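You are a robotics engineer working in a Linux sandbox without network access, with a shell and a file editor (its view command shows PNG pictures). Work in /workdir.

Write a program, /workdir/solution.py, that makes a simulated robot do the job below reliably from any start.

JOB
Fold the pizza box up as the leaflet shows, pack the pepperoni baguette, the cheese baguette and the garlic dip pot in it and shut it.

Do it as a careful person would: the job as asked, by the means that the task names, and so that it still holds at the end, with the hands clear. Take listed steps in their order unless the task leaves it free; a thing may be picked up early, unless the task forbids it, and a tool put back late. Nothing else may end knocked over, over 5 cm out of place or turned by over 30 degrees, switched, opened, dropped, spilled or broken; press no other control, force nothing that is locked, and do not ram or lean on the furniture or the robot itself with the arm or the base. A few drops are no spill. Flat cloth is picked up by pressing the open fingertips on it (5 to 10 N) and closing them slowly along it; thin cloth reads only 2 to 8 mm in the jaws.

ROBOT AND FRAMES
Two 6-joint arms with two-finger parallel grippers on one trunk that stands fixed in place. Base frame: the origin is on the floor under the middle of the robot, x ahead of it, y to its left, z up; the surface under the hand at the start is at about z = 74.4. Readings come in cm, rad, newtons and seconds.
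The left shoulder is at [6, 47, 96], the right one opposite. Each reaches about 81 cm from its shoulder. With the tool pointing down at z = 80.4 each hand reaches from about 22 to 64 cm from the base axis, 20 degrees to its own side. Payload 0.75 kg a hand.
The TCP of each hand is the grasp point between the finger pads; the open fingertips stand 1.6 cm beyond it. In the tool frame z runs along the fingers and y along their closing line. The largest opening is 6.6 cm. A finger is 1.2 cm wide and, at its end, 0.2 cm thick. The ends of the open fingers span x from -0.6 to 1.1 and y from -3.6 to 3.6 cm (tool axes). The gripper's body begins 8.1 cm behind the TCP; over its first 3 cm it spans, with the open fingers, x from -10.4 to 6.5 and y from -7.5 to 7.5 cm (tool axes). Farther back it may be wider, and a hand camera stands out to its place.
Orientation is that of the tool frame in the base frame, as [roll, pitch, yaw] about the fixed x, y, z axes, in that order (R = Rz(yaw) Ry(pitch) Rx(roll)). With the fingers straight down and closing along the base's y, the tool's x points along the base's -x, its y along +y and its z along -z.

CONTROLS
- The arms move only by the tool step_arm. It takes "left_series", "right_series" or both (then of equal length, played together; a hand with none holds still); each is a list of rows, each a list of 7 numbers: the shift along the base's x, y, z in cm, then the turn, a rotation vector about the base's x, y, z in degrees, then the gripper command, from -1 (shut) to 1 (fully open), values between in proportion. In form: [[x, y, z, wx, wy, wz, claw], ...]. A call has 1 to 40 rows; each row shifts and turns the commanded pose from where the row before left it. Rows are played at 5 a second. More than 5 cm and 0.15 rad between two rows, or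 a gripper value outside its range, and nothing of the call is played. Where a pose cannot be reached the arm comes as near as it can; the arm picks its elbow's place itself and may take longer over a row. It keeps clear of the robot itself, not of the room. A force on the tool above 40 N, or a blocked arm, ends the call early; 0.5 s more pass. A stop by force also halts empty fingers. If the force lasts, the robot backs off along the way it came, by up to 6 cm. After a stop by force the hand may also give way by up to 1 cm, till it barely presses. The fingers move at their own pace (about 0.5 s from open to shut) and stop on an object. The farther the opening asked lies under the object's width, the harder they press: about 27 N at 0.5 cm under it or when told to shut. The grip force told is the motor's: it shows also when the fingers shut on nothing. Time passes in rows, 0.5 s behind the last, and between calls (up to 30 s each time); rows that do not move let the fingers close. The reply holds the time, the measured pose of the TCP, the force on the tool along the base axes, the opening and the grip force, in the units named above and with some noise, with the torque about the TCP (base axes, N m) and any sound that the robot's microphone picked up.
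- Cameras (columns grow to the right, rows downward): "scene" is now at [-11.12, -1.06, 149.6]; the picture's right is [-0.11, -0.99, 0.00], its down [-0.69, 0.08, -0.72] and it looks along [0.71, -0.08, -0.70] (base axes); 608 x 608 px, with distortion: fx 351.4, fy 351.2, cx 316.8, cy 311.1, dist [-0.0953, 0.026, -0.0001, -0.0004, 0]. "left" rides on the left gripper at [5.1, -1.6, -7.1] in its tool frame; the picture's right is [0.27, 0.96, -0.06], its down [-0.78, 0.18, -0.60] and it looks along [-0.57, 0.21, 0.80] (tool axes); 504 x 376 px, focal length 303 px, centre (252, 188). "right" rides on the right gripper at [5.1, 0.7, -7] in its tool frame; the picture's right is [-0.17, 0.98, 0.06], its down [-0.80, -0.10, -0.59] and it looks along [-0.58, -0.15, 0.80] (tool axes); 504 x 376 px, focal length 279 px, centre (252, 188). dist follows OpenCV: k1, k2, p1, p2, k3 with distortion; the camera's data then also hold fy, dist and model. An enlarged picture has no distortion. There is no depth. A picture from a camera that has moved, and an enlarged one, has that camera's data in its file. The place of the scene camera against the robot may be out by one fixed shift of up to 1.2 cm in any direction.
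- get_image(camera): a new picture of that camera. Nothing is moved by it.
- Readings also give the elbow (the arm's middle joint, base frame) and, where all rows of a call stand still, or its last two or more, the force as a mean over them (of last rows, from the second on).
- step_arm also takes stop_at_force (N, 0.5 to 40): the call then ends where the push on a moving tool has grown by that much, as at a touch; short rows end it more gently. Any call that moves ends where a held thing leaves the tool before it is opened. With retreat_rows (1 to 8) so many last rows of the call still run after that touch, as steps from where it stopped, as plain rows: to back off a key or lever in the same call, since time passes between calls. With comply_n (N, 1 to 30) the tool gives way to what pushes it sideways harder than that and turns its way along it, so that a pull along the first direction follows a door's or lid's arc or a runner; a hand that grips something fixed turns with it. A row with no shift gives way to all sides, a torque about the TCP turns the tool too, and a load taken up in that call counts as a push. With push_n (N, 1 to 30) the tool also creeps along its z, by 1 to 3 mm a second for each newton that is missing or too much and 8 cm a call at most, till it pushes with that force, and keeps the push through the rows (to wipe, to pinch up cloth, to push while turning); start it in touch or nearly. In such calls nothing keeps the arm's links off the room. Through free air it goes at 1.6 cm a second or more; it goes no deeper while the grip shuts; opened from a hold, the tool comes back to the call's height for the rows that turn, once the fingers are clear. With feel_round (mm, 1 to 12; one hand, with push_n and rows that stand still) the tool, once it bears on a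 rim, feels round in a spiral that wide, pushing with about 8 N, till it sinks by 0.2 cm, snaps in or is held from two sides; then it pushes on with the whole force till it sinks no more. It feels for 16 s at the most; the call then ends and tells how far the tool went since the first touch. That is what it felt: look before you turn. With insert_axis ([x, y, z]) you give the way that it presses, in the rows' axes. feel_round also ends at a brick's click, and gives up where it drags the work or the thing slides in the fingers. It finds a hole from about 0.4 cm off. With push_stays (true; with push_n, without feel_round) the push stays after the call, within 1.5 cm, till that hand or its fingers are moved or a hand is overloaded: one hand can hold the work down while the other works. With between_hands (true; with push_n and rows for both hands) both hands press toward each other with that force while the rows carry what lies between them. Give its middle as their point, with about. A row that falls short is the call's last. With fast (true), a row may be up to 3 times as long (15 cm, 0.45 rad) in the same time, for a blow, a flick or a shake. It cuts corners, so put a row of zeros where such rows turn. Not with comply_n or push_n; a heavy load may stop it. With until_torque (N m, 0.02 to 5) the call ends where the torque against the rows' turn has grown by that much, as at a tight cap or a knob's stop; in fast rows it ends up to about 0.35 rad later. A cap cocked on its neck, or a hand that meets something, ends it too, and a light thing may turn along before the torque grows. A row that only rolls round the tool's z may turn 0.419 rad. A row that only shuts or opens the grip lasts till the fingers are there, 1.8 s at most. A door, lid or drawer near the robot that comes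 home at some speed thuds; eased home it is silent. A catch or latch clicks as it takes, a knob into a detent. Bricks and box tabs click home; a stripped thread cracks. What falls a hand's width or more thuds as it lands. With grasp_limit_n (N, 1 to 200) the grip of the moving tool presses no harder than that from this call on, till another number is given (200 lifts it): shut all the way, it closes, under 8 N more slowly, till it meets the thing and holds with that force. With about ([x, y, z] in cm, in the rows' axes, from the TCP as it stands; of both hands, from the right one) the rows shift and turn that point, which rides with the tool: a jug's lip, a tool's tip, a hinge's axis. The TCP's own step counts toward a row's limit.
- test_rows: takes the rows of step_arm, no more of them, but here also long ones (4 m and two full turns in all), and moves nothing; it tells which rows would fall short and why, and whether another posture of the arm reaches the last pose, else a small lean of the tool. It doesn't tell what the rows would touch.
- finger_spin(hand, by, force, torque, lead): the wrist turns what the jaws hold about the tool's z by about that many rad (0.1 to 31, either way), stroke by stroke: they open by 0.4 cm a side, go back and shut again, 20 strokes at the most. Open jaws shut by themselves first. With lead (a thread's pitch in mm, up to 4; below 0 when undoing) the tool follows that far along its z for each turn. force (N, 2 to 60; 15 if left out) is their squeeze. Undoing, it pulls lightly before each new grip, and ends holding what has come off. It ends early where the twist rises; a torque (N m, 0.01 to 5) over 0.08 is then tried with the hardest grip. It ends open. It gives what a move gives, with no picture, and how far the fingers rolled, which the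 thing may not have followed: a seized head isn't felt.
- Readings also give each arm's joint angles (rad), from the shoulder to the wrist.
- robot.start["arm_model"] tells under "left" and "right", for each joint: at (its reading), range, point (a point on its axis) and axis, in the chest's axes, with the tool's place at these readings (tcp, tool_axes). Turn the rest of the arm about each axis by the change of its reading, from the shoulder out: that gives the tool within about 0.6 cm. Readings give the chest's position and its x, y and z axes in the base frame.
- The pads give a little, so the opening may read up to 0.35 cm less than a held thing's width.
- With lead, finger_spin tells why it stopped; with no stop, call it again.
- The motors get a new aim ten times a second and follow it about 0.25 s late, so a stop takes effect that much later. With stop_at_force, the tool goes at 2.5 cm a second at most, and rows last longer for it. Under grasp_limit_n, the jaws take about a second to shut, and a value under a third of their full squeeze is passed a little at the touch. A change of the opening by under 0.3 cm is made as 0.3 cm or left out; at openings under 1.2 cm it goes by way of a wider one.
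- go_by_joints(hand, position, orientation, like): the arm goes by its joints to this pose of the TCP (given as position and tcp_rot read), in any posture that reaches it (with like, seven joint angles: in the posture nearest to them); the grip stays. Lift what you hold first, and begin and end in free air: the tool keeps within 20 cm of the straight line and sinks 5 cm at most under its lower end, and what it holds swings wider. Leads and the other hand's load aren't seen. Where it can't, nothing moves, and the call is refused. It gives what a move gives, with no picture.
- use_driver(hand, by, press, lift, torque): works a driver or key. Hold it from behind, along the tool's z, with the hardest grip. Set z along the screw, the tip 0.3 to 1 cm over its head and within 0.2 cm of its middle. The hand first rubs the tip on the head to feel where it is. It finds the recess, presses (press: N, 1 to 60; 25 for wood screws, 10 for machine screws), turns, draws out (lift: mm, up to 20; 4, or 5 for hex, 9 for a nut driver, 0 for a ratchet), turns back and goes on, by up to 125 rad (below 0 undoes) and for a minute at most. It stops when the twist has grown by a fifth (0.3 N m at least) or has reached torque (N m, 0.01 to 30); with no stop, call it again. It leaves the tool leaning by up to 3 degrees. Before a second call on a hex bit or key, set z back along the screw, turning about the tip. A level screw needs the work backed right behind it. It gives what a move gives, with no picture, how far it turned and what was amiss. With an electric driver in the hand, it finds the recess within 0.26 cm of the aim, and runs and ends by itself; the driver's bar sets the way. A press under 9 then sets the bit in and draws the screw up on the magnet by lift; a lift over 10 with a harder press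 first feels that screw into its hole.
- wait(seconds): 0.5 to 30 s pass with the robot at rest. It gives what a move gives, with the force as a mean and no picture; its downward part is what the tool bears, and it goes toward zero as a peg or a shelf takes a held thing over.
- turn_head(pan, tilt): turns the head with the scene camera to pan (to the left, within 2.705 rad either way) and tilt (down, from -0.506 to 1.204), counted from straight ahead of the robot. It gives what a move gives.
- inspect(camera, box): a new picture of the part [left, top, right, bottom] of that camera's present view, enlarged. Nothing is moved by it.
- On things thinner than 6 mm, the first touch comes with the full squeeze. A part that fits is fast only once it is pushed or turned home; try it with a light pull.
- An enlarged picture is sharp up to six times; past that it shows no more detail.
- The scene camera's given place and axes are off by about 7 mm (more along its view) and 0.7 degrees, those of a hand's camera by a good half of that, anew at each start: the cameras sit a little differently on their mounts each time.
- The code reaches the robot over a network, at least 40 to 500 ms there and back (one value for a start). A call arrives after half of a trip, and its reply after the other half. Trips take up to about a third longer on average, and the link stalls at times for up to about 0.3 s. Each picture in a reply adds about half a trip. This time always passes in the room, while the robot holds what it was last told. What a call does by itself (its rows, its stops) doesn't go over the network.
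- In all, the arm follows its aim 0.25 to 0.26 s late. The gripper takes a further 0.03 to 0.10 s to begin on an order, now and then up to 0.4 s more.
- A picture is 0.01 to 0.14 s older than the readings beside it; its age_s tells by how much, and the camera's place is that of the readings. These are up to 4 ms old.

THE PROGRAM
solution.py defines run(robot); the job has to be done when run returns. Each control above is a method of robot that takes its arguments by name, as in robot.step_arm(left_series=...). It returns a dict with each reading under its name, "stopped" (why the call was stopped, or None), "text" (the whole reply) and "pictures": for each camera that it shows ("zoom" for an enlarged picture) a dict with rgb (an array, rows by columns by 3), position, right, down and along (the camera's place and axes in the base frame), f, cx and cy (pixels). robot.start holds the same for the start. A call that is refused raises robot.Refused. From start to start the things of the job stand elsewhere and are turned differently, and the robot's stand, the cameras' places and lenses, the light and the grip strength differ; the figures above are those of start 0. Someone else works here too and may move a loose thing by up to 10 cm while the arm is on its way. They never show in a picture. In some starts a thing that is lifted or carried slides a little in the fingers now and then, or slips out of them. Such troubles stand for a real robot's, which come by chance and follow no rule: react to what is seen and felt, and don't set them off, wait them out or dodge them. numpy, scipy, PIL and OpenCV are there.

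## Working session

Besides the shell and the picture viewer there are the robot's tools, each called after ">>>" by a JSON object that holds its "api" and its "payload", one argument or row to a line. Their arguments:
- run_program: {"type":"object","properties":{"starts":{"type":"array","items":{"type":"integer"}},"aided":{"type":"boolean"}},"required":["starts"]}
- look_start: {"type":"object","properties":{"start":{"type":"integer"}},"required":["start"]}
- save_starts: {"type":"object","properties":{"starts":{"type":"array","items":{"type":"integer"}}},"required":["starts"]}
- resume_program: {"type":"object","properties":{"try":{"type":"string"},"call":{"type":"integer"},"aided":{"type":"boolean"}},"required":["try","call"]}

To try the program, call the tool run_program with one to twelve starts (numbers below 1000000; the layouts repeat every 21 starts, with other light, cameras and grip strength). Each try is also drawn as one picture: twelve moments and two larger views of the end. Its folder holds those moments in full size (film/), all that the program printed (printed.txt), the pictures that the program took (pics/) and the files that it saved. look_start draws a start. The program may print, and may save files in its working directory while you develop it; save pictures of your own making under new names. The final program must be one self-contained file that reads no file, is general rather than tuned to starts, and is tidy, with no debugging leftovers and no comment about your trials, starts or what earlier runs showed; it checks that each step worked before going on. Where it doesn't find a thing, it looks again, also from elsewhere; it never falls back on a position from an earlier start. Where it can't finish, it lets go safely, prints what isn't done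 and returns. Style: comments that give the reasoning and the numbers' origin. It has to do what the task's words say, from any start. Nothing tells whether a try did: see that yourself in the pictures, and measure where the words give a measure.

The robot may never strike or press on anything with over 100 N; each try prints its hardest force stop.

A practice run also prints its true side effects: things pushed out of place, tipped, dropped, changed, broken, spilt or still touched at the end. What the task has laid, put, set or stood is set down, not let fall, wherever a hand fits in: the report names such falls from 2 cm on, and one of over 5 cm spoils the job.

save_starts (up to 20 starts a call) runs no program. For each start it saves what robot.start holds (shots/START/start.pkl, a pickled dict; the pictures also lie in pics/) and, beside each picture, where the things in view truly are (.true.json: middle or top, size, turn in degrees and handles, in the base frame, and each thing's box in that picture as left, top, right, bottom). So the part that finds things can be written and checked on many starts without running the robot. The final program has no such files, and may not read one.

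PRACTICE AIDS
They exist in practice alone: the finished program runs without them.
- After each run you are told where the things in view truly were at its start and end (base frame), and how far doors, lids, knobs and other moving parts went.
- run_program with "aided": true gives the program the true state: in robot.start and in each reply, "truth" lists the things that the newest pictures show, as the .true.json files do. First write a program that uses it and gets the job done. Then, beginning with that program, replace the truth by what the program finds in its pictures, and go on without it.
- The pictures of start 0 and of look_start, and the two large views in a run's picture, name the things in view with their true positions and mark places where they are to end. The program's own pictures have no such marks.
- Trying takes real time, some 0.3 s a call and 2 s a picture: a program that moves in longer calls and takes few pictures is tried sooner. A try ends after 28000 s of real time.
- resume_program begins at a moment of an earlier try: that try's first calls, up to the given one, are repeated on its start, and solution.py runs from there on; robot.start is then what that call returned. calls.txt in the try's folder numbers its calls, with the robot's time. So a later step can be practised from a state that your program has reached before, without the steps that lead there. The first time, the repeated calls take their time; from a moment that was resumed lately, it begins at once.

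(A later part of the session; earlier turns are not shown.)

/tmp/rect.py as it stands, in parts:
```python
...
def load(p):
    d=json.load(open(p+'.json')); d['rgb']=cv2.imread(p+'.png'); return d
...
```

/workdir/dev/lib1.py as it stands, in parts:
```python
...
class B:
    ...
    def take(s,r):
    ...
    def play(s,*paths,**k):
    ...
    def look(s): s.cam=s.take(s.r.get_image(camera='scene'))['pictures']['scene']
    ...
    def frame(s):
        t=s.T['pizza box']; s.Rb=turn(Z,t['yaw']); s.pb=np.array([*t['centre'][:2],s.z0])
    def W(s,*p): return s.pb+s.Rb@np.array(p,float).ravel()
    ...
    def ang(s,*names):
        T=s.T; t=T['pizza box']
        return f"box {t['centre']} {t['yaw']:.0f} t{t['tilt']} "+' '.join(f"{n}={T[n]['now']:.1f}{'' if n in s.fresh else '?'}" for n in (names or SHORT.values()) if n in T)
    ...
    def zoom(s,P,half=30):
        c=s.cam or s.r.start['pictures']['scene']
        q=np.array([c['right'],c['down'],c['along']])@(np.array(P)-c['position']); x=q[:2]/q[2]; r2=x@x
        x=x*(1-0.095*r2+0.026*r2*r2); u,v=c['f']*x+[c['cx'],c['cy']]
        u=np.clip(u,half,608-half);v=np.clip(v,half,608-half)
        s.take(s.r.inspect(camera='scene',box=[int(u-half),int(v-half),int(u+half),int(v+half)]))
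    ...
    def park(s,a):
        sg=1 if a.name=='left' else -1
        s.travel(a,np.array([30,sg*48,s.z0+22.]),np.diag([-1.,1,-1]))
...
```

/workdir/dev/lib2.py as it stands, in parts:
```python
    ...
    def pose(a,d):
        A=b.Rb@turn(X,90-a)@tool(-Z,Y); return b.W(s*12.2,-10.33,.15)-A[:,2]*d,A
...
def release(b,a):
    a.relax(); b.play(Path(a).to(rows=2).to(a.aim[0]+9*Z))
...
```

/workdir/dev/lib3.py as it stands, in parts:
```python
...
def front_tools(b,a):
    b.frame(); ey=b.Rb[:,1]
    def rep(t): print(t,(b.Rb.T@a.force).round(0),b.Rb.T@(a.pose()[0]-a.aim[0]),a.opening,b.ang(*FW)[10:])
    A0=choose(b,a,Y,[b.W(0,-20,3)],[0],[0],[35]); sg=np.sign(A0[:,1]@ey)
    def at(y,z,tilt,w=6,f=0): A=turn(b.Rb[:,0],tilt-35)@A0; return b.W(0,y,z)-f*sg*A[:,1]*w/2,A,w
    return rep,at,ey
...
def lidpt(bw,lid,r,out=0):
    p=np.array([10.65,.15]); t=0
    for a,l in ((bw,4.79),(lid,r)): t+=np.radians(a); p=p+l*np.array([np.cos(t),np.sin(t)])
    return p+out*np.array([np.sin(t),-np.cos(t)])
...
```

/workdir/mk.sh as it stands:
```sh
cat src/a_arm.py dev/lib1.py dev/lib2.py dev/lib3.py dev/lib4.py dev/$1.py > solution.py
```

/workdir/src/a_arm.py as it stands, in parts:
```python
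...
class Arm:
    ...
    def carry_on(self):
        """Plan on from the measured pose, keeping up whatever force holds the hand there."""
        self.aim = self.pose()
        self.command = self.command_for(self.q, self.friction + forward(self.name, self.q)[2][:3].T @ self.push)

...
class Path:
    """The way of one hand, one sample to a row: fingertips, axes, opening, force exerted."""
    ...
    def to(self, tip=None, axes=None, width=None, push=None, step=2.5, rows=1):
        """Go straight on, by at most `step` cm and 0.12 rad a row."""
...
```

>>> {"api": "resume_program", "payload": {
  "try": "050_start0",
  "call": 376,
  "aided": true
}}

```text
start 0: the program ran to its end; ended at 1146 s after 35 calls; force stops 0; side effects: none; picture: runs/051_start0/film.png
truly, at the start (base frame, cm): pizza box middle [41.9, -10.1, 74.5], turned -8.0 degrees; pepperoni baguette middle [44.8, -55.5, 75.6], turned -104.0 degrees; pizza box inside top [41.9, -10.0, 74.7], turned -8.0 degrees; cheese baguette middle [33.3, -50.2, 75.6], turned -112.0 degrees; garlic dip pot middle [41.2, 39.2, 75.5], turned -126.0 degrees; pizza box left back ear middle [31.2, 4.5, 74.5], turned to 0.0 degrees (shut 90.0, open 0.0); pizza box left side middle [29.4, -8.4, 74.5], turned to 0.0 degrees (shut 90.0, open 0.0); pizza box back wall middle [43.6, 2.8, 74.5], turned to -0.0 degrees (shut 90.0, open 0.0); pizza box left lid wing middle [33.9, 17.1, 74.5], turned to 0.0 degrees (shut 90.0, open 0.0); pizza box inner wall middle [39.3, -28.5, 74.5], turned to 0.0 degrees (shut 90.0, open 0.0); pizza box wall top middle [39.7, -25.8, 74.5], turned to 0.0 degrees (shut 90.0, open 0.0); baking tray middle [40.0, -52.2, 74.9], turned 73.0 degrees; pizza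 box front wall middle [40.1, -23.1, 74.5], turned to -0.0 degrees (shut 90.0, open 0.0); pizza box lid middle [45.3, 15.2, 74.5], turned to 0.0 degrees (shut 90.0, open 0.0); pizza box left front ear middle [27.6, -21.6, 74.5], turned to -0.0 degrees (shut 90.0, open 0.0); pizza box right back ear middle [56.0, 1.1, 74.5], turned to 0.0 degrees (shut 90.0, open 0.0)
truly, at the end (base frame, cm): pizza box middle [41.3, -10.0, 74.5], turned -2.0 degrees; cheese baguette middle [33.5, -50.2, 75.6], turned -112.0 degrees; garlic dip pot middle [40.3, -2.3, 75.8], turned -126.0 degrees; baking tray middle [40.2, -52.3, 74.9], turned 73.0 degrees; pizza box lid flap middle [41.1, -17.9, 90.7], turned to -15.5 degrees (shut 90.0, open 0.0); pizza box wall top middle [41.0, -20.4, 79.4], turned to 83.5 degrees (shut 90.0, open 0.0); pizza box front wall middle [41.0, -20.7, 77.0], turned to 89.4 degrees (shut 90.0, open 0.0); pizza box inner wall middle [41.0, -20.0, 77.1], turned to 95.6 degrees (shut 90.0, open 0.0); pizza box left lid wing middle [32.0, -8.6, 82.9], turned to 100.3 degrees (shut 90.0, open 0.0); pizza box left side middle [31.2, -9.7, 77.0], turned to 89.6 degrees (shut 90.0, open 0.0); pizza box lid middle [41.4, -7.7, 84.3], turned to 66.9 degrees (shut 90.0, open 0.0)
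truly, parts that move: pizza box left back ear turns from 90 (shut) to 0 (open) degrees: 0 at the start, 0 to 92.5 on the way, 89.1 at the end; pizza box left side turns from 90 (shut) to 0 (open) degrees: 0 at the start, 0 to 89.6 on the way, 89.6 at the end; pizza box back wall turns from 90 (shut) to 0 (open) degrees: -0 at the start, -0 to 90.6 on the way, 83.6 at the end; pizza box left lid wing turns from 90 (shut) to 0 (open) degrees: 0 at the start, 0 to 100.9 on the way, 100.3 at the end; pizza box inner wall turns from 90 (shut) to 0 (open) degrees: 0 at the start, 0 to 96 on the way, 95.6 at the end; pizza box wall top turns from 90 (shut) to 0 (open) degrees: 0 at the start, 0 to 83.5 on the way, 83.5 at the end; pizza box front wall turns from 90 (shut) to 0 (open) degrees: -0 at the start, -0 to 89.5 on the way, 89.4 at the end; pizza box lid turns from 90 (shut) to 0 (open) degrees: 0 at the start, 0 to 94.8 on the way, 66.9 at the end
  chose right (0, 0, 35, 1, np.float64(0.0))
cap [0. 2. 5.] [-0.    0.04  0.13] [41.3, -9.9, 74.5] -2 t0 bw=90.6 lid=65.7 flap=75.9
L off [0. 1. 5.] [-0.    0.04  0.09] [41.3, -9.9, 74.5] -2 t0 bw=90.6 lid=65.8 flap=75.9
  chose left (-45, 0, 0, -1, np.float64(0.0))
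backed [1. 2. 5.] [0.01 0.04 0.08] [41.3, -9.9, 74.5] -2 t0 bw=90.6 lid=65.7 flap=75.9
(72, 76) [11.  8. -4.] [-0.03 -0.03  0.1 ] [41.3, -9.9, 74.5] -2 t0 bw=90.6 lid=70.8 flap=75.9
(73, 90) [ 2. -1.  5.] [0.03 0.1  0.08] [41.3, -9.9, 74.5] -2 t0 bw=90.1 lid=72.6 flap=91.5
(74, 106) [ 2. -1.  3.] [-0.19  0.37  0.15] [41.3, -9.9, 74.5] -2 t0 bw=88.9 lid=74.5 flap=107.4
(77, 106) [0. 0. 4.] [-0.21  0.29  0.07] [41.3, -9.9, 74.5] -2 t0 bw=89.3 lid=77.4 flap=105.7
(79.5, 104) [ 1. -0.  4.] [-0.06 -0.03 -0.07] [41.3, -9.8, 74.5] -2 t0 bw=89.6 lid=80.4 flap=98.0
in [-9. -8.  2.] [ 0.38 -0.74 -0.33] [41.3, -10.1, 74.5] -2 t0 bw=87.1 lid=85.0 flap=64.0 beL=91.7
85 [2. 0. 7.] [ 0.07 -0.44 -0.38] [41.3, -10.1, 74.5] -2 t0 bw=90.6 lid=85.5 flap=48.7 beL=91.7
88 [ 2. -1. 10.] [ 0.05 -0.17  0.02] [41.3, -10.1, 74.5] -2 t0 bw=87.9 lid=89.9 flap=24.4 beL=91.7
91 [-1. -4. 15.] [ 0.07 -0.12  0.39] [41.3, -10.1, 74.5] -2 t0 bw=87.3 lid=92.3 flap=-20.0 beL=89.4
92.5 [ 0. -2. 15.] [ 0.1  -0.12  0.04] [41.3, -10.1, 74.5] -2 t0 bw=87.4 lid=94.7 flap=-68.6 beL=89.5
off [ 2.  2. -7.] [0.3  1.28 0.87] [41.3, -10.0, 74.5] -2 t0 bw=87.5 lid=94.6 flap=-67.6 beL=89.4
box [41.3, -10.0, 74.5] -2 t0 sL=89.6 sR=89.6? beL=89.1? fw=89.4 top=83.5 in=95.6 bw=83.6? lid=66.9 wL=100.3 wR=100.5? flap=-15.5
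wait [ 7.  0. -0.] [-0.05  0.01 -0.  ] [41.3, -10.0, 74.5] -2 t0 bw=83.6? lid=66.9 flap=-15.5 beL=89.1?
wait [ 6.  0. -1.] [-0.06  0.01 -0.  ] [41.3, -10.0, 74.5] -2 t0 bw=83.6? lid=66.9 flap=-15.5 beL=89.1?
wait [ 7.  1. -0.] [-0.05 -0.    0.01] [41.3, -10.0, 74.5] -2 t0 bw=83.6? lid=66.9 flap=-15.5 beL=89.1?
```

```bash
cd /workdir && python3 -c "
import json,glob
for f in sorted(glob.glob('shots/*/pics/000_scene.true.json'))[:9]:
  for t in json.load(open(f))['things']:
    if 'flap' in t['name']: print(t)
" 2>&1 | cut -c1-400 | head -3; ls runs/051_start0/pics | grep zoom;  grep -n -E "get_image|inspect|wait" runs/051_start0/calls.txt | tail -11 | cut -d: -f2 | tr '\n' ';'; cp runs/051_start0/pics/$(ls runs/051_start0/pics | grep zoom.png | head -1) /tmp/m.png
```

```text
{'name': 'pizza box lid flap', 'centre': [22.6, 20.2, 73.2], 'handles': [[22.1, 21.3, 73.2]], 'moves': 'turns', 'axis': [0.91, 0.41, 0.0], 'pivot': [23.5, 18.4, 73.2], 'now': 0.0, 'shut_open': [90.0, 0.0], 'box': [186, 295, 212, 328]}
{'name': 'pizza box lid flap', 'centre': [34.7, 31.8, 74.8], 'handles': [[34.3, 32.9, 74.8]], 'moves': 'turns', 'axis': [0.94, 0.33, 0.0], 'pivot': [35.3, 29.9, 74.8], 'now': 0.0, 'shut_open': [90.0, 0.0], 'box': [200, 377, 215, 430]}
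{'name': 'pizza box lid flap', 'centre': [23.8, 22.9, 73.4], 'handles': [[23.2, 24.0, 73.4]], 'moves': 'turns', 'axis': [0.87, 0.49, 0.0], 'pivot': [24.8, 21.2, 73.4], 'now': 0.0, 'shut_open': [90.0, 0.0], 'box': [205, 351, 234, 388]}
457_zoom.json
457_zoom.png
475_zoom.json
475_zoom.png
377 966.4 s get_image;378 967.1 s get_image;385 982.1 s get_image;394 995.7 s inspect;400 1036.1 s wait;406 1051.5 s get_image;407 1082.7 s wait;408 1113.6 s wait;409 1144.6 s wait;410 1145.1 s inspect;411 1145.8 s get_image;
```

View /tmp/m.png

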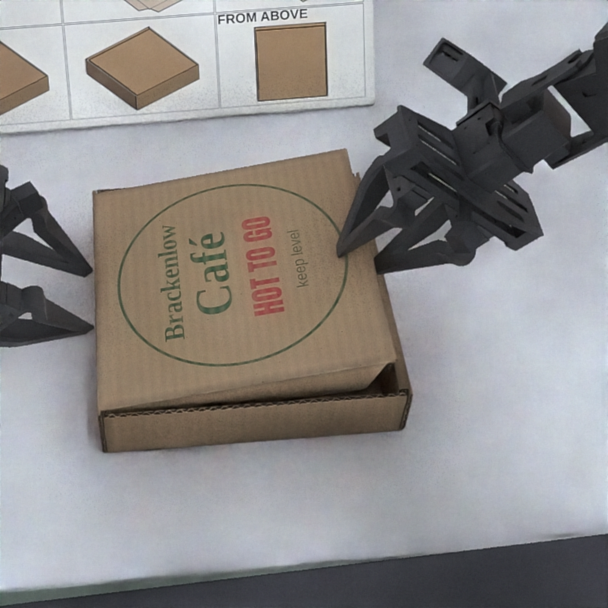

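```bash
cd /workdir && cat > dev/e38.py <<'E'
def run(robot):
    b=B(robot,0,74.38); b.look(); b.frame(); h,a=b.L,b.R
    rep,at,ey=front_tools(b,a)
    def rep(t): print(t,(b.Rb.T@a.force).round(0),b.Rb.T@(a.pose()[0]-a.aim[0]),b.ang('bw','lid','flap','beL')[4:])
    def corner(lid,y):
        lo=np.array([y,5.8]); d=lidpt(90,lid,17.5,.25)-lo
        return at(*lo,np.degrees(np.arctan2(d[1],d[0])),np.hypot(*d),-1)
    for s in ((82,-9.7),(85,-10),(88,-10.3),(91,-10.4)):
        a.carry_on(); b.play(Path(a).to(*corner(*s),push=-2*Z,step=.5,rows=3)); rep(s)
    b.take(b.r.wait(seconds=30)); release(b,a); rep('off'); b.play(Path(h).to(h.aim[0]+3*ey)); release(b,a); b.park(a); b.park(h); b.look(); print(b.ang())
    for i in range(3): b.take(b.r.wait(seconds=30)); rep('wait')
    b.zoom(b.W(0,0,3),90); b.look()
E
sh mk.sh e38
```

```text
(no output)
```

>>> {"api": "resume_program", "payload": {
  "try": "051_start0",
  "call": 394,
  "aided": true
}}

```text
start 0: the program ran to its end; ended at 1144 s after 17 calls; force stops 0; side effects: none; picture: runs/052_start0/film.png
truly, at the start (base frame, cm): pizza box middle [41.9, -10.1, 74.5], turned -8.0 degrees; pepperoni baguette middle [44.8, -55.5, 75.6], turned -104.0 degrees; pizza box inside top [41.9, -10.0, 74.7], turned -8.0 degrees; cheese baguette middle [33.3, -50.2, 75.6], turned -112.0 degrees; garlic dip pot middle [41.2, 39.2, 75.5], turned -126.0 degrees; pizza box left back ear middle [31.2, 4.5, 74.5], turned to 0.0 degrees (shut 90.0, open 0.0); pizza box left side middle [29.4, -8.4, 74.5], turned to 0.0 degrees (shut 90.0, open 0.0); pizza box back wall middle [43.6, 2.8, 74.5], turned to -0.0 degrees (shut 90.0, open 0.0); pizza box left lid wing middle [33.9, 17.1, 74.5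], turned to 0.0 degrees (shut 90.0, open 0.0); pizza box inner wall middle [39.3, -28.5, 74.5], turned to 0.0 degrees (shut 90.0, open 0.0); pizza box wall top middle [39.7, -25.8, 74.5], turned to 0.0 degrees (shut 90.0, open 0.0); baking tray middle [40.0, -52.2, 74.9], turned 73.0 degrees; pizza box front wall middle [40.1, -23.1, 74.5], turned to -0.0 degrees (shut 90.0, open 0.0); pizza box lid middle [45.3, 15.2, 74.5], turned to 0.0 degrees (shut 90.0, open 0.0); pizza box left front ear middle [27.6, -21.6, 74.5], turned to -0.0 degrees (shut 90.0, open 0.0); pizza box right back ear middle [56.0, 1.1, 74.5], turned to 0.0 degrees (shut 90.0, open 0.0)
truly, at the end (base frame, cm): pizza box middle [41.3, -9.9, 74.5], turned -2.0 degrees; cheese baguette middle [33.5, -50.2, 75.6], turned -112.0 degrees; baking tray middle [40.2, -52.3, 74.9], turned 73.0 degrees; pizza box wall top middle [40.9, -20.2, 79.4], turned to 83.3 degrees (shut 90.0, open 0.0); pizza box front wall middle [40.9, -20.5, 77.0], turned to 89.4 degrees (shut 90.0, open 0.0); pizza box lid flap middle [40.9, -19.4, 78.0], turned to 88.5 degrees (shut 90.0, open 0.0); pizza box inner wall middle [40.9, -19.8, 77.1], turned to 95.8 degrees (shut 90.0, open 0.0); pizza box left lid wing middle [32.0, -9.2, 77.8], turned to 100.8 degrees (shut 90.0, open 0.0); pizza box left side middle [31.1, -9.5, 77.0], turned to 89.3 degrees (shut 90.0, open 0.0); pizza box lid middle [41.3, -9.2, 79.6], turned to 90.8 degrees (shut 90.0, open 0.0)
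truly, parts that move: pizza box left back ear turns from 90 (shut) to 0 (open) degrees: 0 at the start, 0 to 92.7 on the way, 91.3 at the end; pizza box left side turns from 90 (shut) to 0 (open) degrees: 0 at the start, 0 to 89.3 on the way, 89.3 at the end; pizza box back wall turns from 90 (shut) to 0 (open) degrees: -0 at the start, -0 to 90.6 on the way, 87.5 at the end; pizza box left lid wing turns from 90 (shut) to 0 (open) degrees: 0 at the start, 0 to 100.8 on the way, 100.8 at the end; pizza box inner wall turns from 90 (shut) to 0 (open) degrees: 0 at the start, 0 to 95.8 on the way, 95.8 at the end; pizza box wall top turns from 90 (shut) to 0 (open) degrees: 0 at the start, 0 to 83.3 on the way, 83.3 at the end; pizza box front wall turns from 90 (shut) to 0 (open) degrees: -0 at the start, -0 to 89.4 on the way, 89.4 at the end; pizza box lid turns from 90 (shut) to 0 (open) degrees: 0 at the start, 0 to 91.5 on the way, 90.8 at the end
  chose right (0, 0, 35, 1, np.float64(0.0))
(82, -9.7) [ 3.  1. -6.] [ 0.12 -0.08 -0.03] [41.3, -9.9, 74.5] -2 t0 bw=89.4 lid=82.7 flap=93.5 beL=92.5
(85, -10) [-8. -7.  3.] [-0.12 -0.   -0.09] [41.3, -9.9, 74.5] -2 t0 bw=89.3 lid=85.7 flap=92.6 beL=92.5
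(88, -10.3) [-9. -7.  2.] [-0.04  0.03 -0.11] [41.3, -9.9, 74.5] -2 t0 bw=89.3 lid=88.7 flap=90.9 beL=92.5
(91, -10.4) [ -7. -10.   2.] [0.02 0.02 0.  ] [41.3, -9.9, 74.5] -2 t0 bw=89.5 lid=91.4 flap=88.7 beL=92.6
off [ 2.  2. -6.] [ 0.12  0.29 -0.01] [41.3, -9.9, 74.5] -2 t0 bw=89.5 lid=91.5 flap=88.7 beL=92.6
box [41.3, -9.9, 74.5] -2 t0 sL=89.3 sR=89.5? beL=91.3? fw=89.4 top=83.3 in=95.8 bw=87.5? lid=90.8 wL=100.8 wR=101.2? flap=88.5
wait [7. 0. 2.] [ 0.   -0.01  0.  ] [41.3, -9.9, 74.5] -2 t0 bw=87.5? lid=90.8 flap=88.5 beL=91.3?
wait [7. 0. 2.] [-0.01 -0.01  0.  ] [41.3, -9.9, 74.5] -2 t0 bw=87.5? lid=90.8 flap=88.5 beL=91.3?
wait [7. 1. 2.] [-0.01 -0.02  0.  ] [41.3, -9.9, 74.5] -2 t0 bw=87.5? lid=90.8 flap=88.5 beL=91.3?
```

```bash
cd /workdir && sed -n 60,100p dev/vis0.py; cat dev/cal3.py; sed -n '/^def run/,$p' runs/005_start0/solution.py; cat /tmp/top.py
```

```text
        C=get(ch,0)/card; Lm=get(lum,0)/cl; bad=get(dark,1)>0.01
        sc=(C[:,:-12]-C[:,12:])*(~(bad[:,:-12]|bad[:,12:]))
        g=np.clip(Lm[:,7:-5]-Lm[:,5:-7],0,None)+0.3*np.clip(C[:,5:-7]-C[:,7:-5],0,None)
        g=g*(sc>0.35); i=g.argmax(1); ok=g.max(1)>0.04
        off=k[6:-6][i]; tgt=u+off[:,None]*n
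        def res(x): return np.r_[((proj(c,P[ok],*cam(x))-tgt[ok])*n[ok]).sum(1),x[:3]/prior[0],x[3:]/prior[1]]
        x=least_squares(res,x,loss='cauchy',f_scale=max(1,rad/5)).x
    r=res(x)[:-6]
    if dbg is not None:
        im=c['rgb'][...,::-1].copy()
        for p in proj(c,P): cv2.circle(im,tuple(np.clip(p,-9,999).round().astype(int)),0,(255,0,0),1)
        for p,o in zip(proj(c,P,*cam(x)),ok): cv2.circle(im,tuple(np.clip(p,-9,999).round().astype(int)),1,(0,255,0) if o else (0,0,255),-1)
        dbg.append(im)
    c["obs"]=((P[ok]-pb)@Rb,tgt[ok],n[ok],S[free][ok])
    return cam(x),ok.sum(),np.median(np.abs(r)),(S[free][ok],r/np.abs(((proj(c,P+0.05*N,*cam(x))-proj(c,P,*cam(x)))*n).sum(1)[ok]/0.05))
import sys; sys.path.insert(0,'dev')
from cal0 import *
def E(v): return Rot.from_rotvec(v).as_matrix()
CAL={}
for s in (0,9,2):
    L,T=pickle.load(open(f'runs/005_start{s}/log.pkl','rb')); Rb,pb=truepose(T)
    for h in ('right','left'):
        V=[]
        for l in L:
            if l['tag']!='pose' or l['h']!=h: continue
            c=l['pic']; (R,t),n,e,rs=fit_flat(c,Rb,pb)
            if e>0.3: continue
            Rm=Rot.from_euler('xyz',l['r'][h+'_tcp_rot']).as_matrix(); p=np.array(l['r'][h+'_position']); q=q6(h,l['r'][h+'_joint angles'])
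            V.append((c,fk(h,q)[2],Rm.T@camR(c),Rm.T@(c['position']-p),R,t,p,Rm))
        lum=np.percentile([v[0]['rgb'].mean(2) for v in V],75,axis=0); c,_,Rc,tc=V[0][:4]; sup=[]
        for sy in (-1,1):
            C=np.array([[xx,sy*yy,1.55] for xx in (-.2,.6) for yy in (3.3,3.45)]); u=proj(c,C,Rc,tc).mean(0); d=u-proj(c,C+[0,.2*sy,-1],Rc,tc).mean(0); a0=np.arctan2(d[1],d[0])
            o=u.astype(int)-45; w=lum[o[1]:o[1]+90,o[0]:o[0]+90]; m=w<(np.percentile(w,8)+np.percentile(w,70))/2; m=cv2.morphologyEx(m.astype('u1'),cv2.MORPH_OPEN,np.ones((2,2)))
            px=np.argwhere(m)[:,::-1]+o
            for a in a0+np.radians([-50,-25,0,25,50]): d=np.array([np.cos(a),np.sin(a)]); sup.append((C,d,(px@d).max()+.3))
        def tcp(x,J,p,R): return p+100*J[:3]@x[15:21]+x[12:15],E(J[3:]@(x[:6]+x[15:21]))@R
        def cam(x,v):
            c,J,Rc,tc=v[:4]; p,R=tcp(x,J,*v[6:8])
            return R@E(x[9:12])@Rc,p+R@(tc+x[6:9]),p
        def res(x,sig):
            o=[]
            for v in V:
                P,u,n,_=v[0]['obs']; o.append(((proj(v[0],P@Rb.T+pb,*cam(x,v)[:2])-u)*n).sum(1))
            f=[(proj(c,C,E(x[9:12])@Rc,tc+x[6:9])@d).max()-m for C,d,m in sup]
            return np.r_[f,np.concatenate(o),x/sig]
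        for name,sig in (('rot',[.01]*3+[.1]*3+[.5]*3+[.01]*3+[1e-3]*3+[1e-5]*6),('+shift',[.01]*3+[.1]*3+[.5]*3+[.01]*3+[1]*3+[1e-5]*6),('+j',[.01]*3+[.1]*3+[.5]*3+[.01]*3+[1e-3]*3+[.02]*6),('both',[.01]*3+[.1]*3+[.5]*3+[.01]*3+[1]*3+[.02]*6)):
            sig=np.array(sig); o=least_squares(res,np.zeros(21),args=(sig,),x_scale=sig,loss='soft_l1',f_scale=0.7); x=o.x
            zs=[]
            for l in L:
                if l['h']==h and l['tag']=='press' and l['r'][h+'_contact_force'][2]>11:
                    p,R=tcp(x,fk(h,q6(h,l['r'][h+'_joint angles']))[2],np.array(l['r'][h+'_position']),np.eye(3)); zs.append(p[2]-pb[2]-.3)
            print(s,h[0],name,round(o.cost),*(('dq',np.degrees(x[:6]).round(1),'cam',x[6:9],np.degrees(x[9:12]).round(1),'sh',x[12:15],'j',np.degrees(x[15:20]).round(1),'tip',np.array(zs),np.abs(o.fun[:10]).max().round(1)) if name in('both','+j') else ()))
        CAL[s,h]=x
pickle.dump(CAL,open('dev/cal.pkl','wb'))
def run(robot):
    import pickle
    b=B(robot); b.frame(); rng=np.random.default_rng(1); L=[]
    def log(h,tag,pic=None): L.append(dict(h=h,tag=tag,cmd=b.cmd[h],r={k:v for k,v in b.last.items() if k not in('pictures','truth')},pic=pic))
    b.go('left',[28,45,100]); b.go('right',[28,-45,100])
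    robot.turn_head(pan=0,tilt=0.95); log('left','scene',robot.get_image(camera='scene')['pictures']['scene'])
    log('left','scene',robot.inspect(camera='scene',box=[140,140,470,470])['pictures']['zoom'])
    for h,s in (('right',-1),('left',1)):
        for i,(x,y,z,yaw,tx,ty) in enumerate([(34,18,90,0,0,0),(34,18,90,-80,0,0),(34,18,90,60,0,0),(48,18,90,0,0,0),(48,18,90,-80,0,0),(44,5,90,-30,0,0),(40,18,88,-80,0,20),(32,15,88,-80,0,-20),(40,5,86,-60,-25,0),(36,18,84,0,0,0)]):
            R=rv([s*tx,ty,0])@rv([0,0,s*yaw])@DOWN
            b.go(h,[x,s*y,z],R); log(h,'pose',robot.get_image(camera=h)['pictures'][h])
            for k in range(4):
                b.go(h,b.cmd[h][0]+rng.normal(0,1.2,3),rv(rng.normal(0,3,3))@R,v=rng.choice([.5,1,3])); log(h,'jit')
        b.go(h,[40,s*15,85],DOWN,claw=-1)
        for (x,y) in ((38,15),(46,12)):
            b.go(h,[x,s*y,b.z0+4])
            for z in np.arange(3,0.4,-0.4): b.go(h,[x,s*y,b.z0+z]); log(h,'press',robot.get_image(camera=h)['pictures'][h] if z<0.7 or z>2.9 else None)
            b.go(h,[x,s*y,b.z0+4])
        b.go(h,[28,s*45,100],DOWN,claw=1)
    pickle.dump((L,robot.start['truth']),open('log.pkl','wb'))
import pickle,json,sys,numpy as np,cv2
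sys.path.insert(0,'/workdir/dev'); from vis0 import *
tiles=[]
for s in range(20):
    st=pickle.load(open(f'/workdir/shots/{s}/start.pkl','rb')); c=st['pictures']['scene']
    T=json.load(open(f'/workdir/shots/{s}/pics/000_scene.true.json')); T=T if isinstance(T,list) else T['things']; T={t['name']:t for t in T}
    z0=T['pizza box']['foot_top_z'][0]
    k=2.4; xs=np.arange(85,10,-1/k); ys=np.arange(65,-70,-1/k); G=np.stack(np.meshgrid(xs,ys,indexing='ij'),-1); P=np.dstack([G,np.full(G.shape[:2],z0)])
    u=proj(c,P).astype('f4'); im=cv2.remap(c['rgb'][...,::-1].copy(),u[...,0],u[...,1],cv2.INTER_LINEAR)
    for n,v in PANELS.items():
        p=np.array(v[3])+[41,-7]; cv2.polylines(im,[np.c_[(65-p[:,1])*k,(85-p[:,0])*k].astype(int)],True,(255,0,0),1)
    cv2.putText(im,str(s),(3,20),0,.7,(0,255,255),2); tiles.append(im)
    g=lambda n:(T[n]['centre'][:2],T[n]['yaw']) if n in T else None
    print(s,g('pizza box'),g('baking tray'),g('garlic dip pot'))
cv2.imwrite('/tmp/m.png',np.vstack([np.hstack(tiles[i:i+4]) for i in range(0,20,4)]))
```

```bash
cd /workdir && cp /tmp/top.py dev/top.py && python3 dev/top.py && python3 -c "
import pickle
s=pickle.load(open('shots/0/start.pkl','rb')); print(s.keys()); print({k:v for k,v in s['pictures']['scene'].items() if k!='rgb'}); print({k:v for k,v in s['pictures']['left'].items() if k!='rgb'})"; cat runs/052_start0/pics/*zoom.json | head -40 | tr -d ' \n'
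```

```text
0 ([41.9, -10.1], -8.0) ([40.0, -52.2], 73.0) ([41.2, 39.2], -126.0)
1 ([38.3, -14.1], 24.0) None ([34.8, 40.7], -45.0)
2 ([42.3, -15.3], 3.0) ([31.5, -50.9], -135.0) ([49.1, 30.0], 46.0)
3 ([35.0, -20.2], 5.0) ([39.0, -53.1], 3.0) ([36.5, 31.4], -71.0)
4 ([41.2, -0.6], 10.0) None ([34.7, 45.5], -174.0)
5 ([41.1, -12.3], -11.0) None ([54.2, 44.6], -139.0)
6 ([49.4, -14.2], 3.0) ([48.4, -49.8], -153.0) ([53.8, 34.8], -149.0)
7 ([44.0, -5.6], 34.0) None ([32.9, 46.6], 112.0)
8 ([46.3, -7.0], 5.0) None ([22.3, 38.7], 11.0)
9 ([42.9, -2.8], 1.0) None ([58.8, 42.0], 92.0)
10 ([45.2, -4.6], 18.0) ([39.9, -46.0], -66.0) ([56.7, 35.1], -134.0)
11 ([36.1, -9.1], -15.0) ([34.1, -44.2], -32.0) ([27.7, 20.2], 157.0)
12 ([47.2, -3.8], 19.0) None ([38.3, 47.2], -109.0)
13 ([42.5, -9.9], 30.0) ([45.3, -44.9], 58.0) ([35.3, 44.9], 150.0)
14 ([37.2, 8.2], -162.0) None ([35.5, 35.4], 77.0)
15 ([48.6, -1.0], 13.0) None ([64.2, 43.2], -44.0)
16 ([47.1, -10.6], 2.0) ([41.5, -46.5], -108.0) ([62.5, 28.5], -72.0)
17 ([37.5, -6.8], 32.0) ([62.6, -44.4], 61.0) ([38.7, 40.4], 98.0)
18 ([37.5, -13.2], -6.0) None ([54.5, 24.2], 171.0)
19 ([45.2, 3.4], 3.0) None ([27.0, 43.1], 91.0)
dict_keys(['stopped', 'text', 'time', 'left_position', 'left_tcp_rot', 'left_contact_force', 'left_ft_torque', 'left_grip_width', 'left_gripper_force', 'left_joint angles', 'left_elbow', 'right_position', 'right_tcp_rot', 'right_contact_force', 'right_ft_torque', 'right_grip_width', 'right_gripper_force', 'right_joint angles', 'right_elbow', 'chest position', 'chest axes', 'head pan, tilt', 'pictures', 'arm_model'])
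{'position': array([-11.12,  -1.06, 149.6 ]), 'right': array([-0.1101, -0.9939,  0.    ]), 'down': array([-0.6936,  0.0769, -0.7162]), 'along': array([ 0.7119, -0.0789, -0.6979]), 'f': 351.4, 'cx': 316.8, 'cy': 311.1, 'fy': 351.2, 'dist': array([-0.0953,  0.026 , -0.0001, -0.0004,  0.    ]), 'model': 'radial', 'age_s': 0.047}
{'position': array([ 23.65,  -0.8 , 101.95]), 'right': array([-0.2699,  0.9598,  0.0772]), 'down': array([0.7824, 0.1719, 0.5985]), 'along': array([ 0.5612,  0.2219, -0.7973]), 'f': 303.3, 'cx': 252.0, 'cy': 188.0, 'age_s': 0.043}
{"position":[-11.12,-1.06,149.6],"right":[-0.1101,-0.9939,0.0],"down":[-0.6936,0.0769,-0.7162],"along":[0.7119,-0.0789,-0.6978],"f":1156.5,"cx":197.3,"cy":110.3,"age_s":0.047}{"position":[-11.12,-1.06,149.6],"right":[-0.1101,-0.9939,0.0],"down":[-0.6936,0.0769,-0.7162],"along":[0.7119,-0.0789,-0.6979],"f":1159.9,"cx":265.3,"cy":106.9,"age_s":0.028}
```

View /tmp/m.png

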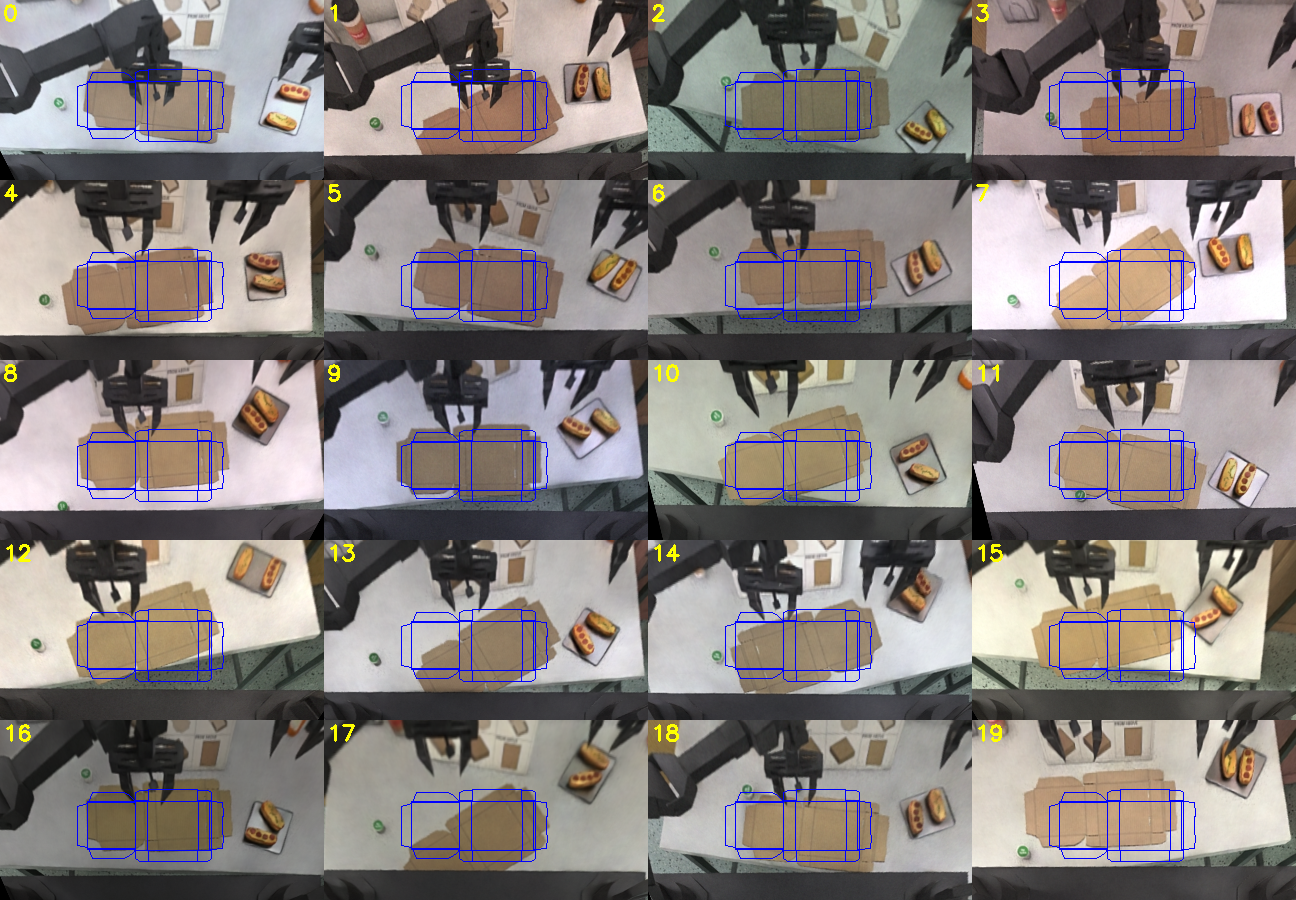

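```bash
cd /workdir && for r in 042 043; do cut -c1-150 runs/${r}_start0/printed.txt | sed 's/74.5\] //; s/  */ /g'; done; sed -n 1,200p runs/035_start0/printed.txt | cut -c1-120 | sed 's/  */ /g' | head -38
```

```text
wall [10.19 -5.96 1.93] e [-0.11 0.04 -0.07] F [-2. -4. 3.] w 0.19 box [42.5, -9.7, -12 t0 sL=83.3 sR=89.7
 chose right (0, 0, 35, 1, np.float64(0.0))
up [0. 0. 4.] [ 0. -0.23 -0.12] 1.36 -9.7, -11 t0 fw=31.0 top=5.8 in=5.0 sL=83.3 sR=85.6 feL=92.7 feR=91.2
pinch [ 8. 0. -5.] [-0.04 0.02 0.04] 0.22 -9.6, -12 t0 fw=39.1 top=2.7 in=1.3 sL=83.3 sR=85.6 feL=92.7 feR=91.2
42 [-7. -9. 12.] [-0.14 0.32 0.38] 0.38 -9.6, -12 t0 fw=45.9 top=18.1 in=1.3 sL=83.3 sR=85.6 feL=92.7 feR=91.2
38 [ -6. -10. 8.] [-0.05 -0.28 -0.32] 0.46 -9.6, -12 t0 fw=27.5 top=72.7 in=1.3 sL=83.3 sR=85.6 feL=92.7 feR=91.2
25 [ -6. -11. 10.] [-0.03 0.12 -0.01] 0.22 -9.6, -12 t0 fw=17.1 top=100.7 in=5.3 sL=83.3 sR=85.6 feL=92.7 feR=91.2
off [ 1. 1. -7.] [-0.18 0.33 0.07] 3.02 -9.6, -11 t0 fw=15.0 top=60.4 in=1.5 sL=83.3 sR=85.6 feL=92.7 feR=91.2
 chose right (0, 0, 35, 1, np.float64(0.0))
80 [ 1. -4. -11.] [0.06 0.29 0.15] 6.59 -9.6, -11 t0 fw=82.0 top=60.4 in=1.5 sL=83.3 sR=85.6 feL=92.7 feR=91.2
89 [-8. -6. 5.] [-0.03 0.06 -0.01] 4.91 -9.6, -11 t0 fw=87.0 top=59.6 in=1.4 sL=83.3 sR=85.6 feL=93.7 feR=92.1
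75 [ 2. -1. -8.] [ 0.07 -0.13 0.03] 4.61 -9.6, -11 t0 fw=85.0 top=68.5 in=2.1 sL=83.4 sR=85.6 feL=93.5 feR=92.0
91 [-5. -5. 6.] [ 0.09 -0.79 -0.78] 4.37 -9.6, -11 t0 fw=77.1 top=95.8 in=7.9 sL=89.9 sR=89.9 feL=91.5 feR=88.8
105 [ -8. -12. 11.] [ 0.18 -0.71 -0.13] 4.32 -9.6, -11 t0 fw=77.7 top=92.6 in=13.9 sL=90.2 sR=90.0 feL=92.1 feR=89.5
122 [-11. -18. 17.] [ 0.23 -0.14 0.38] 3.98 -9.6, -11 t0 fw=86.2 top=89.3 in=20.8 sL=91.8 sR=91.4 feL=99.7 feR=97.6
136 [ -5. -11. 28.] [0.27 0.01 0.85] 3.82 -9.6, -11 t0 fw=86.4 top=85.0 in=32.1 sL=91.7 sR=91.6 feL=97.3 feR=96.7
STOP stopped in row 4 (right hand): the held thing left the tool; the commanded pose is now the measured one
152 [3. 2. 0.] [0. 0. 0.] 2.46 -9.6, -11 t0 fw=89.4 top=96.7 in=61.2 sL=90.2 sR=90.3 feL=90.0 feR=90.0
shut [6. 6. 2.] [0.02 0.05 0.01] 2.26 -9.4, -11 t0 fw=88.7 top=92.0 in=68.9 sL=89.9 sR=90.2 feL=89.5 feR=89.5
off [ 2. 1. -7.] [0.56 0.44 0.6 ] 3.07 -9.7, -11 t0 fw=50.1 top=61.1 in=35.0 sL=83.4 sR=85.6 feL=89.8 feR=89.4
box [42.8, -9.7, -11 t0 sL=83.4? sR=85.6? feL=89.8 feR=89.4 beL=92.5? fw=50.1 top=61.1 in=35.0 bw=3.2? lid=-1.7 wL=1.3 flap=0.0
 chose right (0, 0, 35, 1, np.float64(0.0))
low [ 5. 9. -2.] [-0.06 0.19 0.09] 3.31 -9.5, -11 t0 fw=88.4 top=96.3 in=53.3 sL=90.1 sR=90.2 feL=89.5 feR=89.5
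shut [ 8. 13. 0.] [0.18 0.13 0.21] 1.9 -9.5, -11 t0 fw=88.6 top=83.4 in=81.9 sL=89.7 sR=89.9 feL=89.5 feR=89.5
(-10.1, 0.9, 0) [-1. 1. 6.] [0.19 0.16 0.25] 1.58 -9.5, -11 t0 fw=88.9 top=76.2 in=93.5 sL=89.5 sR=89.8 feL=89.5 feR=89.5
(-10.3, 0.9, 0) [ 6. 10. 9.] [0.19 0.36 0.24] 1.57 -9.5, -11 t0 fw=88.9 top=75.7 in=94.3 sL=89.5 sR=89.8 feL=89.5 feR=89.5
(-10.35, 1, 5) [13. 17. 0.] [0.05 0.05 0.12] 0.9 -9.6, -11 t0 fw=89.9 top=70.7 in=109.5 sL=89.2 sR=89.6 feL=89.6 feR=89.6
(-10.35, 1.1, 10) [14. 19. 0.] [-0.18 0.06 -0.03] 1.14 -9.7, -12 t0 fw=89.7 top=70.6 in=108.1 sL=89.2 sR=89.6 feL=89.6 feR=89.6
 ! heard click, click
(-10.35, 0.8, 0) [-8. -6. 18.] [-0.27 -0.24 0.23] 0.86 -9.8, -12 t0 fw=89.7 top=80.5 in=99.9 sL=89.2 sR=89.6 feL=89.6 feR=89.6
(-10.35, 0.7, -5) [-12. -11. 21.] [-0.19 -0.28 0.02] 0.91 -9.8, -12 t0 fw=90.5 top=80.6 in=99.9 sL=89.2 sR=89.6 feL=90.0 feR=90.0
off [ 1. 1. -7.] [0.94 1.24 1.03] 3.04 -9.7, -12 t0 fw=89.5 top=81.0 in=98.0 sL=89.2 sR=89.6 feL=89.6 feR=89.6
box [42.1, -9.7, -12 t0 sL=89.2? sR=89.6? feL=89.6 feR=89.6 beL=92.5? fw=89.5 top=81.0 in=98.0 bw=2.1? lid=-2.3 wL=1.3 flap=0.0
grip5 in [-10.23 0.36] out [-6.07 0. ] F [-5. -4. 23.] 0.76 6.18 5.9 0.1
up in [-10.36 0.44] out [-6.09 -0.04] F [-12. -12. 26.] 0.92 5.9 4.8 33.7
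rest 10.6
press [-11.8 3.12 0.45] e [ 0.02 0. -0.03] F [ 4. -5. 27.] w 0.0 box [41.9, -10.1, 74.5] -8 t0 sL=-0.0
under [ 1. -1. -8.] 5.01 box [41.9, -10.1, 74.5] -8 t0 feR=22.1 sR=-0.0
pinch [ 1. -2. 6.] 0.19 box [41.9, -10.1, 74.5] -8 t0 feR=49.1 sR=-0.0
up [ 3.51 -11.2 17.98] e [ 0.18 0.09 -0.04] F [13. 7. -6.] w 0.19 box [38.2, -9.7, 82.3] -8 t49 sL=49.1 sR=-5.7 feR
down [ 12.05 -11.28 1.5 ] e [-0.14 0.01 0.01] F [-11. -3. 5.] w 0.19 box [42.3, -9.7, 74.5] -10 t0 sL=24.1 sR=3.2
hold [-0.01 3.91 0.65] e [ 0.02 0.01 -0.02] F [-8. 4. 28.] w 4.93 box [42.3, -9.7, 74.5] -10 t0 sL=24.1
at [-4. -7. 5.] [4.57 0.69] box [42.3, -9.7, 74.5] -10 t0 sL=24.1
pushed [-9. -2. -5.] [-0.06 3.67] box [42.4, -9.7, 74.5] -10 t0 sL=92.4
111 [-12. -7. 4.] [-1.46 3.57] box [42.4, -9.7, 74.5] -10 t0 sL=114.2
132 [-12. -7. 5.] [-2.57 2.96] box [42.4, -9.7, 74.5] -10 t0 sL=134.0
138 [-13. -10. 11.] [-2.82 2.72] box [42.4, -9.7, 74.5] -10 t0 sL=138.7
off [ 1. 2. -8.] [0.88 8.17] box [42.4, -9.7, 74.5] -10 t0 sL=83.0
press [ 12.24 -14.46 0.67] e [0. 0. 0.] F [-5. -3. 14.] w 0.0 box [42.5, -9.6, 74.5] -10 t0 sL=83.0
press [11.76 -6.04 0.55] e [ 0.01 -0.01 0.01] F [-11. -7. 27.] w 0.0 box [42.5, -9.7, 74.5] -10 t0 sL=83.0
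box [42.5, -9.7, 74.5] -10 t0 feR=8.3
wall [-10.35 6.95 1.96] e [-0.05 -0.05 -0.04] F [-10. 8. 6.] w 0.19 box [42.5, -9.7, 74.5] -10 t0 sL=89.4 sR=-0.
up [-2.59 6.46 17.13] e [-0.96 -0.49 0.09] F [-16. 8. 6.] w 0.21 box [45.7, -10.5, 82.4] -8 t47 sL=77.1 sR=45.2
down [-10.54 7.12 2.13] e [-0.2 0.17 -0.01] F [ 2. -1. 4.] w 0.19 box [42.3, -9.5, 74.6] -10 t1 sL=90.2 sR=22.3
hold [0.08 3.93 0.6 ] e [ 0.03 0. -0.05] F [ 7. -4. 28.] w 4.99 box [42.3, -9.6, 74.5] -10 t0 sL=83.0
at [14. 11. -8.] [4.73 0.74] box [42.3, -9.6, 74.5] -10 t0 sR=22.3
pushed [16. 9. -6.] [-0.29 3.62] box [42.3, -9.6, 74.5] -10 t0 sR=96.7
115 [21. 10. -6.] [-1.31 3.78] box [42.2, -9.7, 74.6] -10 t0 sR=109.6
129 [18. 8. -2.] [-1.85 3.62] box [42.2, -9.7, 74.6] -10 t1 sR=118.7
137 [ 5. -2. 12.] [-2.86 2.76] box [42.1, -9.6, 74.5] -11 t0 sR=137.9
off [ 3. 1. -8.] [1.55 7.87] box [42.1, -9.6, 74.5] -10 t0 sR=85.3
 ! right hand out of reach, approached as far as the arm can row 6 (row 6: the arm would meet the robot's body; short b
STOP right hand out of reach, approached as far as the arm can
 ! right hand out of reach, approached as far as the arm can row 1 (row 1: the arm would meet the robot's body; short b
STOP right hand out of reach, approached as far as the arm can
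 ! right hand out of reach, approached as far as the arm can row 1 (row 1: the arm would meet the robot's body; short b
STOP right hand out of reach, approached as far as the arm can
half [-15. -18. 9.] [-1.26 -0.62 -0.6 ] 6.43 box [43.3, -9.1, 74.7] -8 t1 feL=13.7 sL=113.1
squeezed [-3. -5. 3.] [1.15 0.54 0.31] 0.0 box [44.3, -8.4, 74.5] -7 t0 feL=1.2 sL=89.9
off [ 1. 1. -8.] [0.04 0.23 0.04] 2.5 box [44.3, -8.4, 74.5] -7 t0 feL=1.2 sL=83.3
half [ -8. -17. 7.] [ 2.67 -3.6 0.36] 6.54 box [44.3, -8.4, 74.5] -7 t0 feR=23.6 sR=94.7
```

```bash
cd /workdir && python3 - <<'E'
import json,glob,collections
C=collections.defaultdict(list)
for s in range(20):
  for f in glob.glob(f'shots/{s}/pics/*.true.json'):
    for t in json.load(open(f))['things']:
      if 'pizza box' not in t['name'] and 'baguette' not in t['name'] and 'pot' not in t['name']: C[t['name']].append((s,t.get('centre'),t.get('size')))
for k,v in C.items(): print(k,len(v),v[:2])
import cv2,numpy as np
ims=[cv2.resize(cv2.imread(f'runs/005_start{s}/pics/'+sorted(x for x in __import__('os').listdir(f'runs/005_start{s}/pics') if x.endswith('scene.png'))[1])[90:440,30:600],None,fx=1.1,fy=1.1) for s in (2,9)]
cv2.imwrite('/tmp/m.png',np.hstack(ims))
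E
```

```text
baking tray 27 [(0, [40.0, -52.2, 74.9], [16.4, 20.6, 0.9]), (0, [40.0, -52.2, 74.9], [16.4, 20.6, 0.9])]
```

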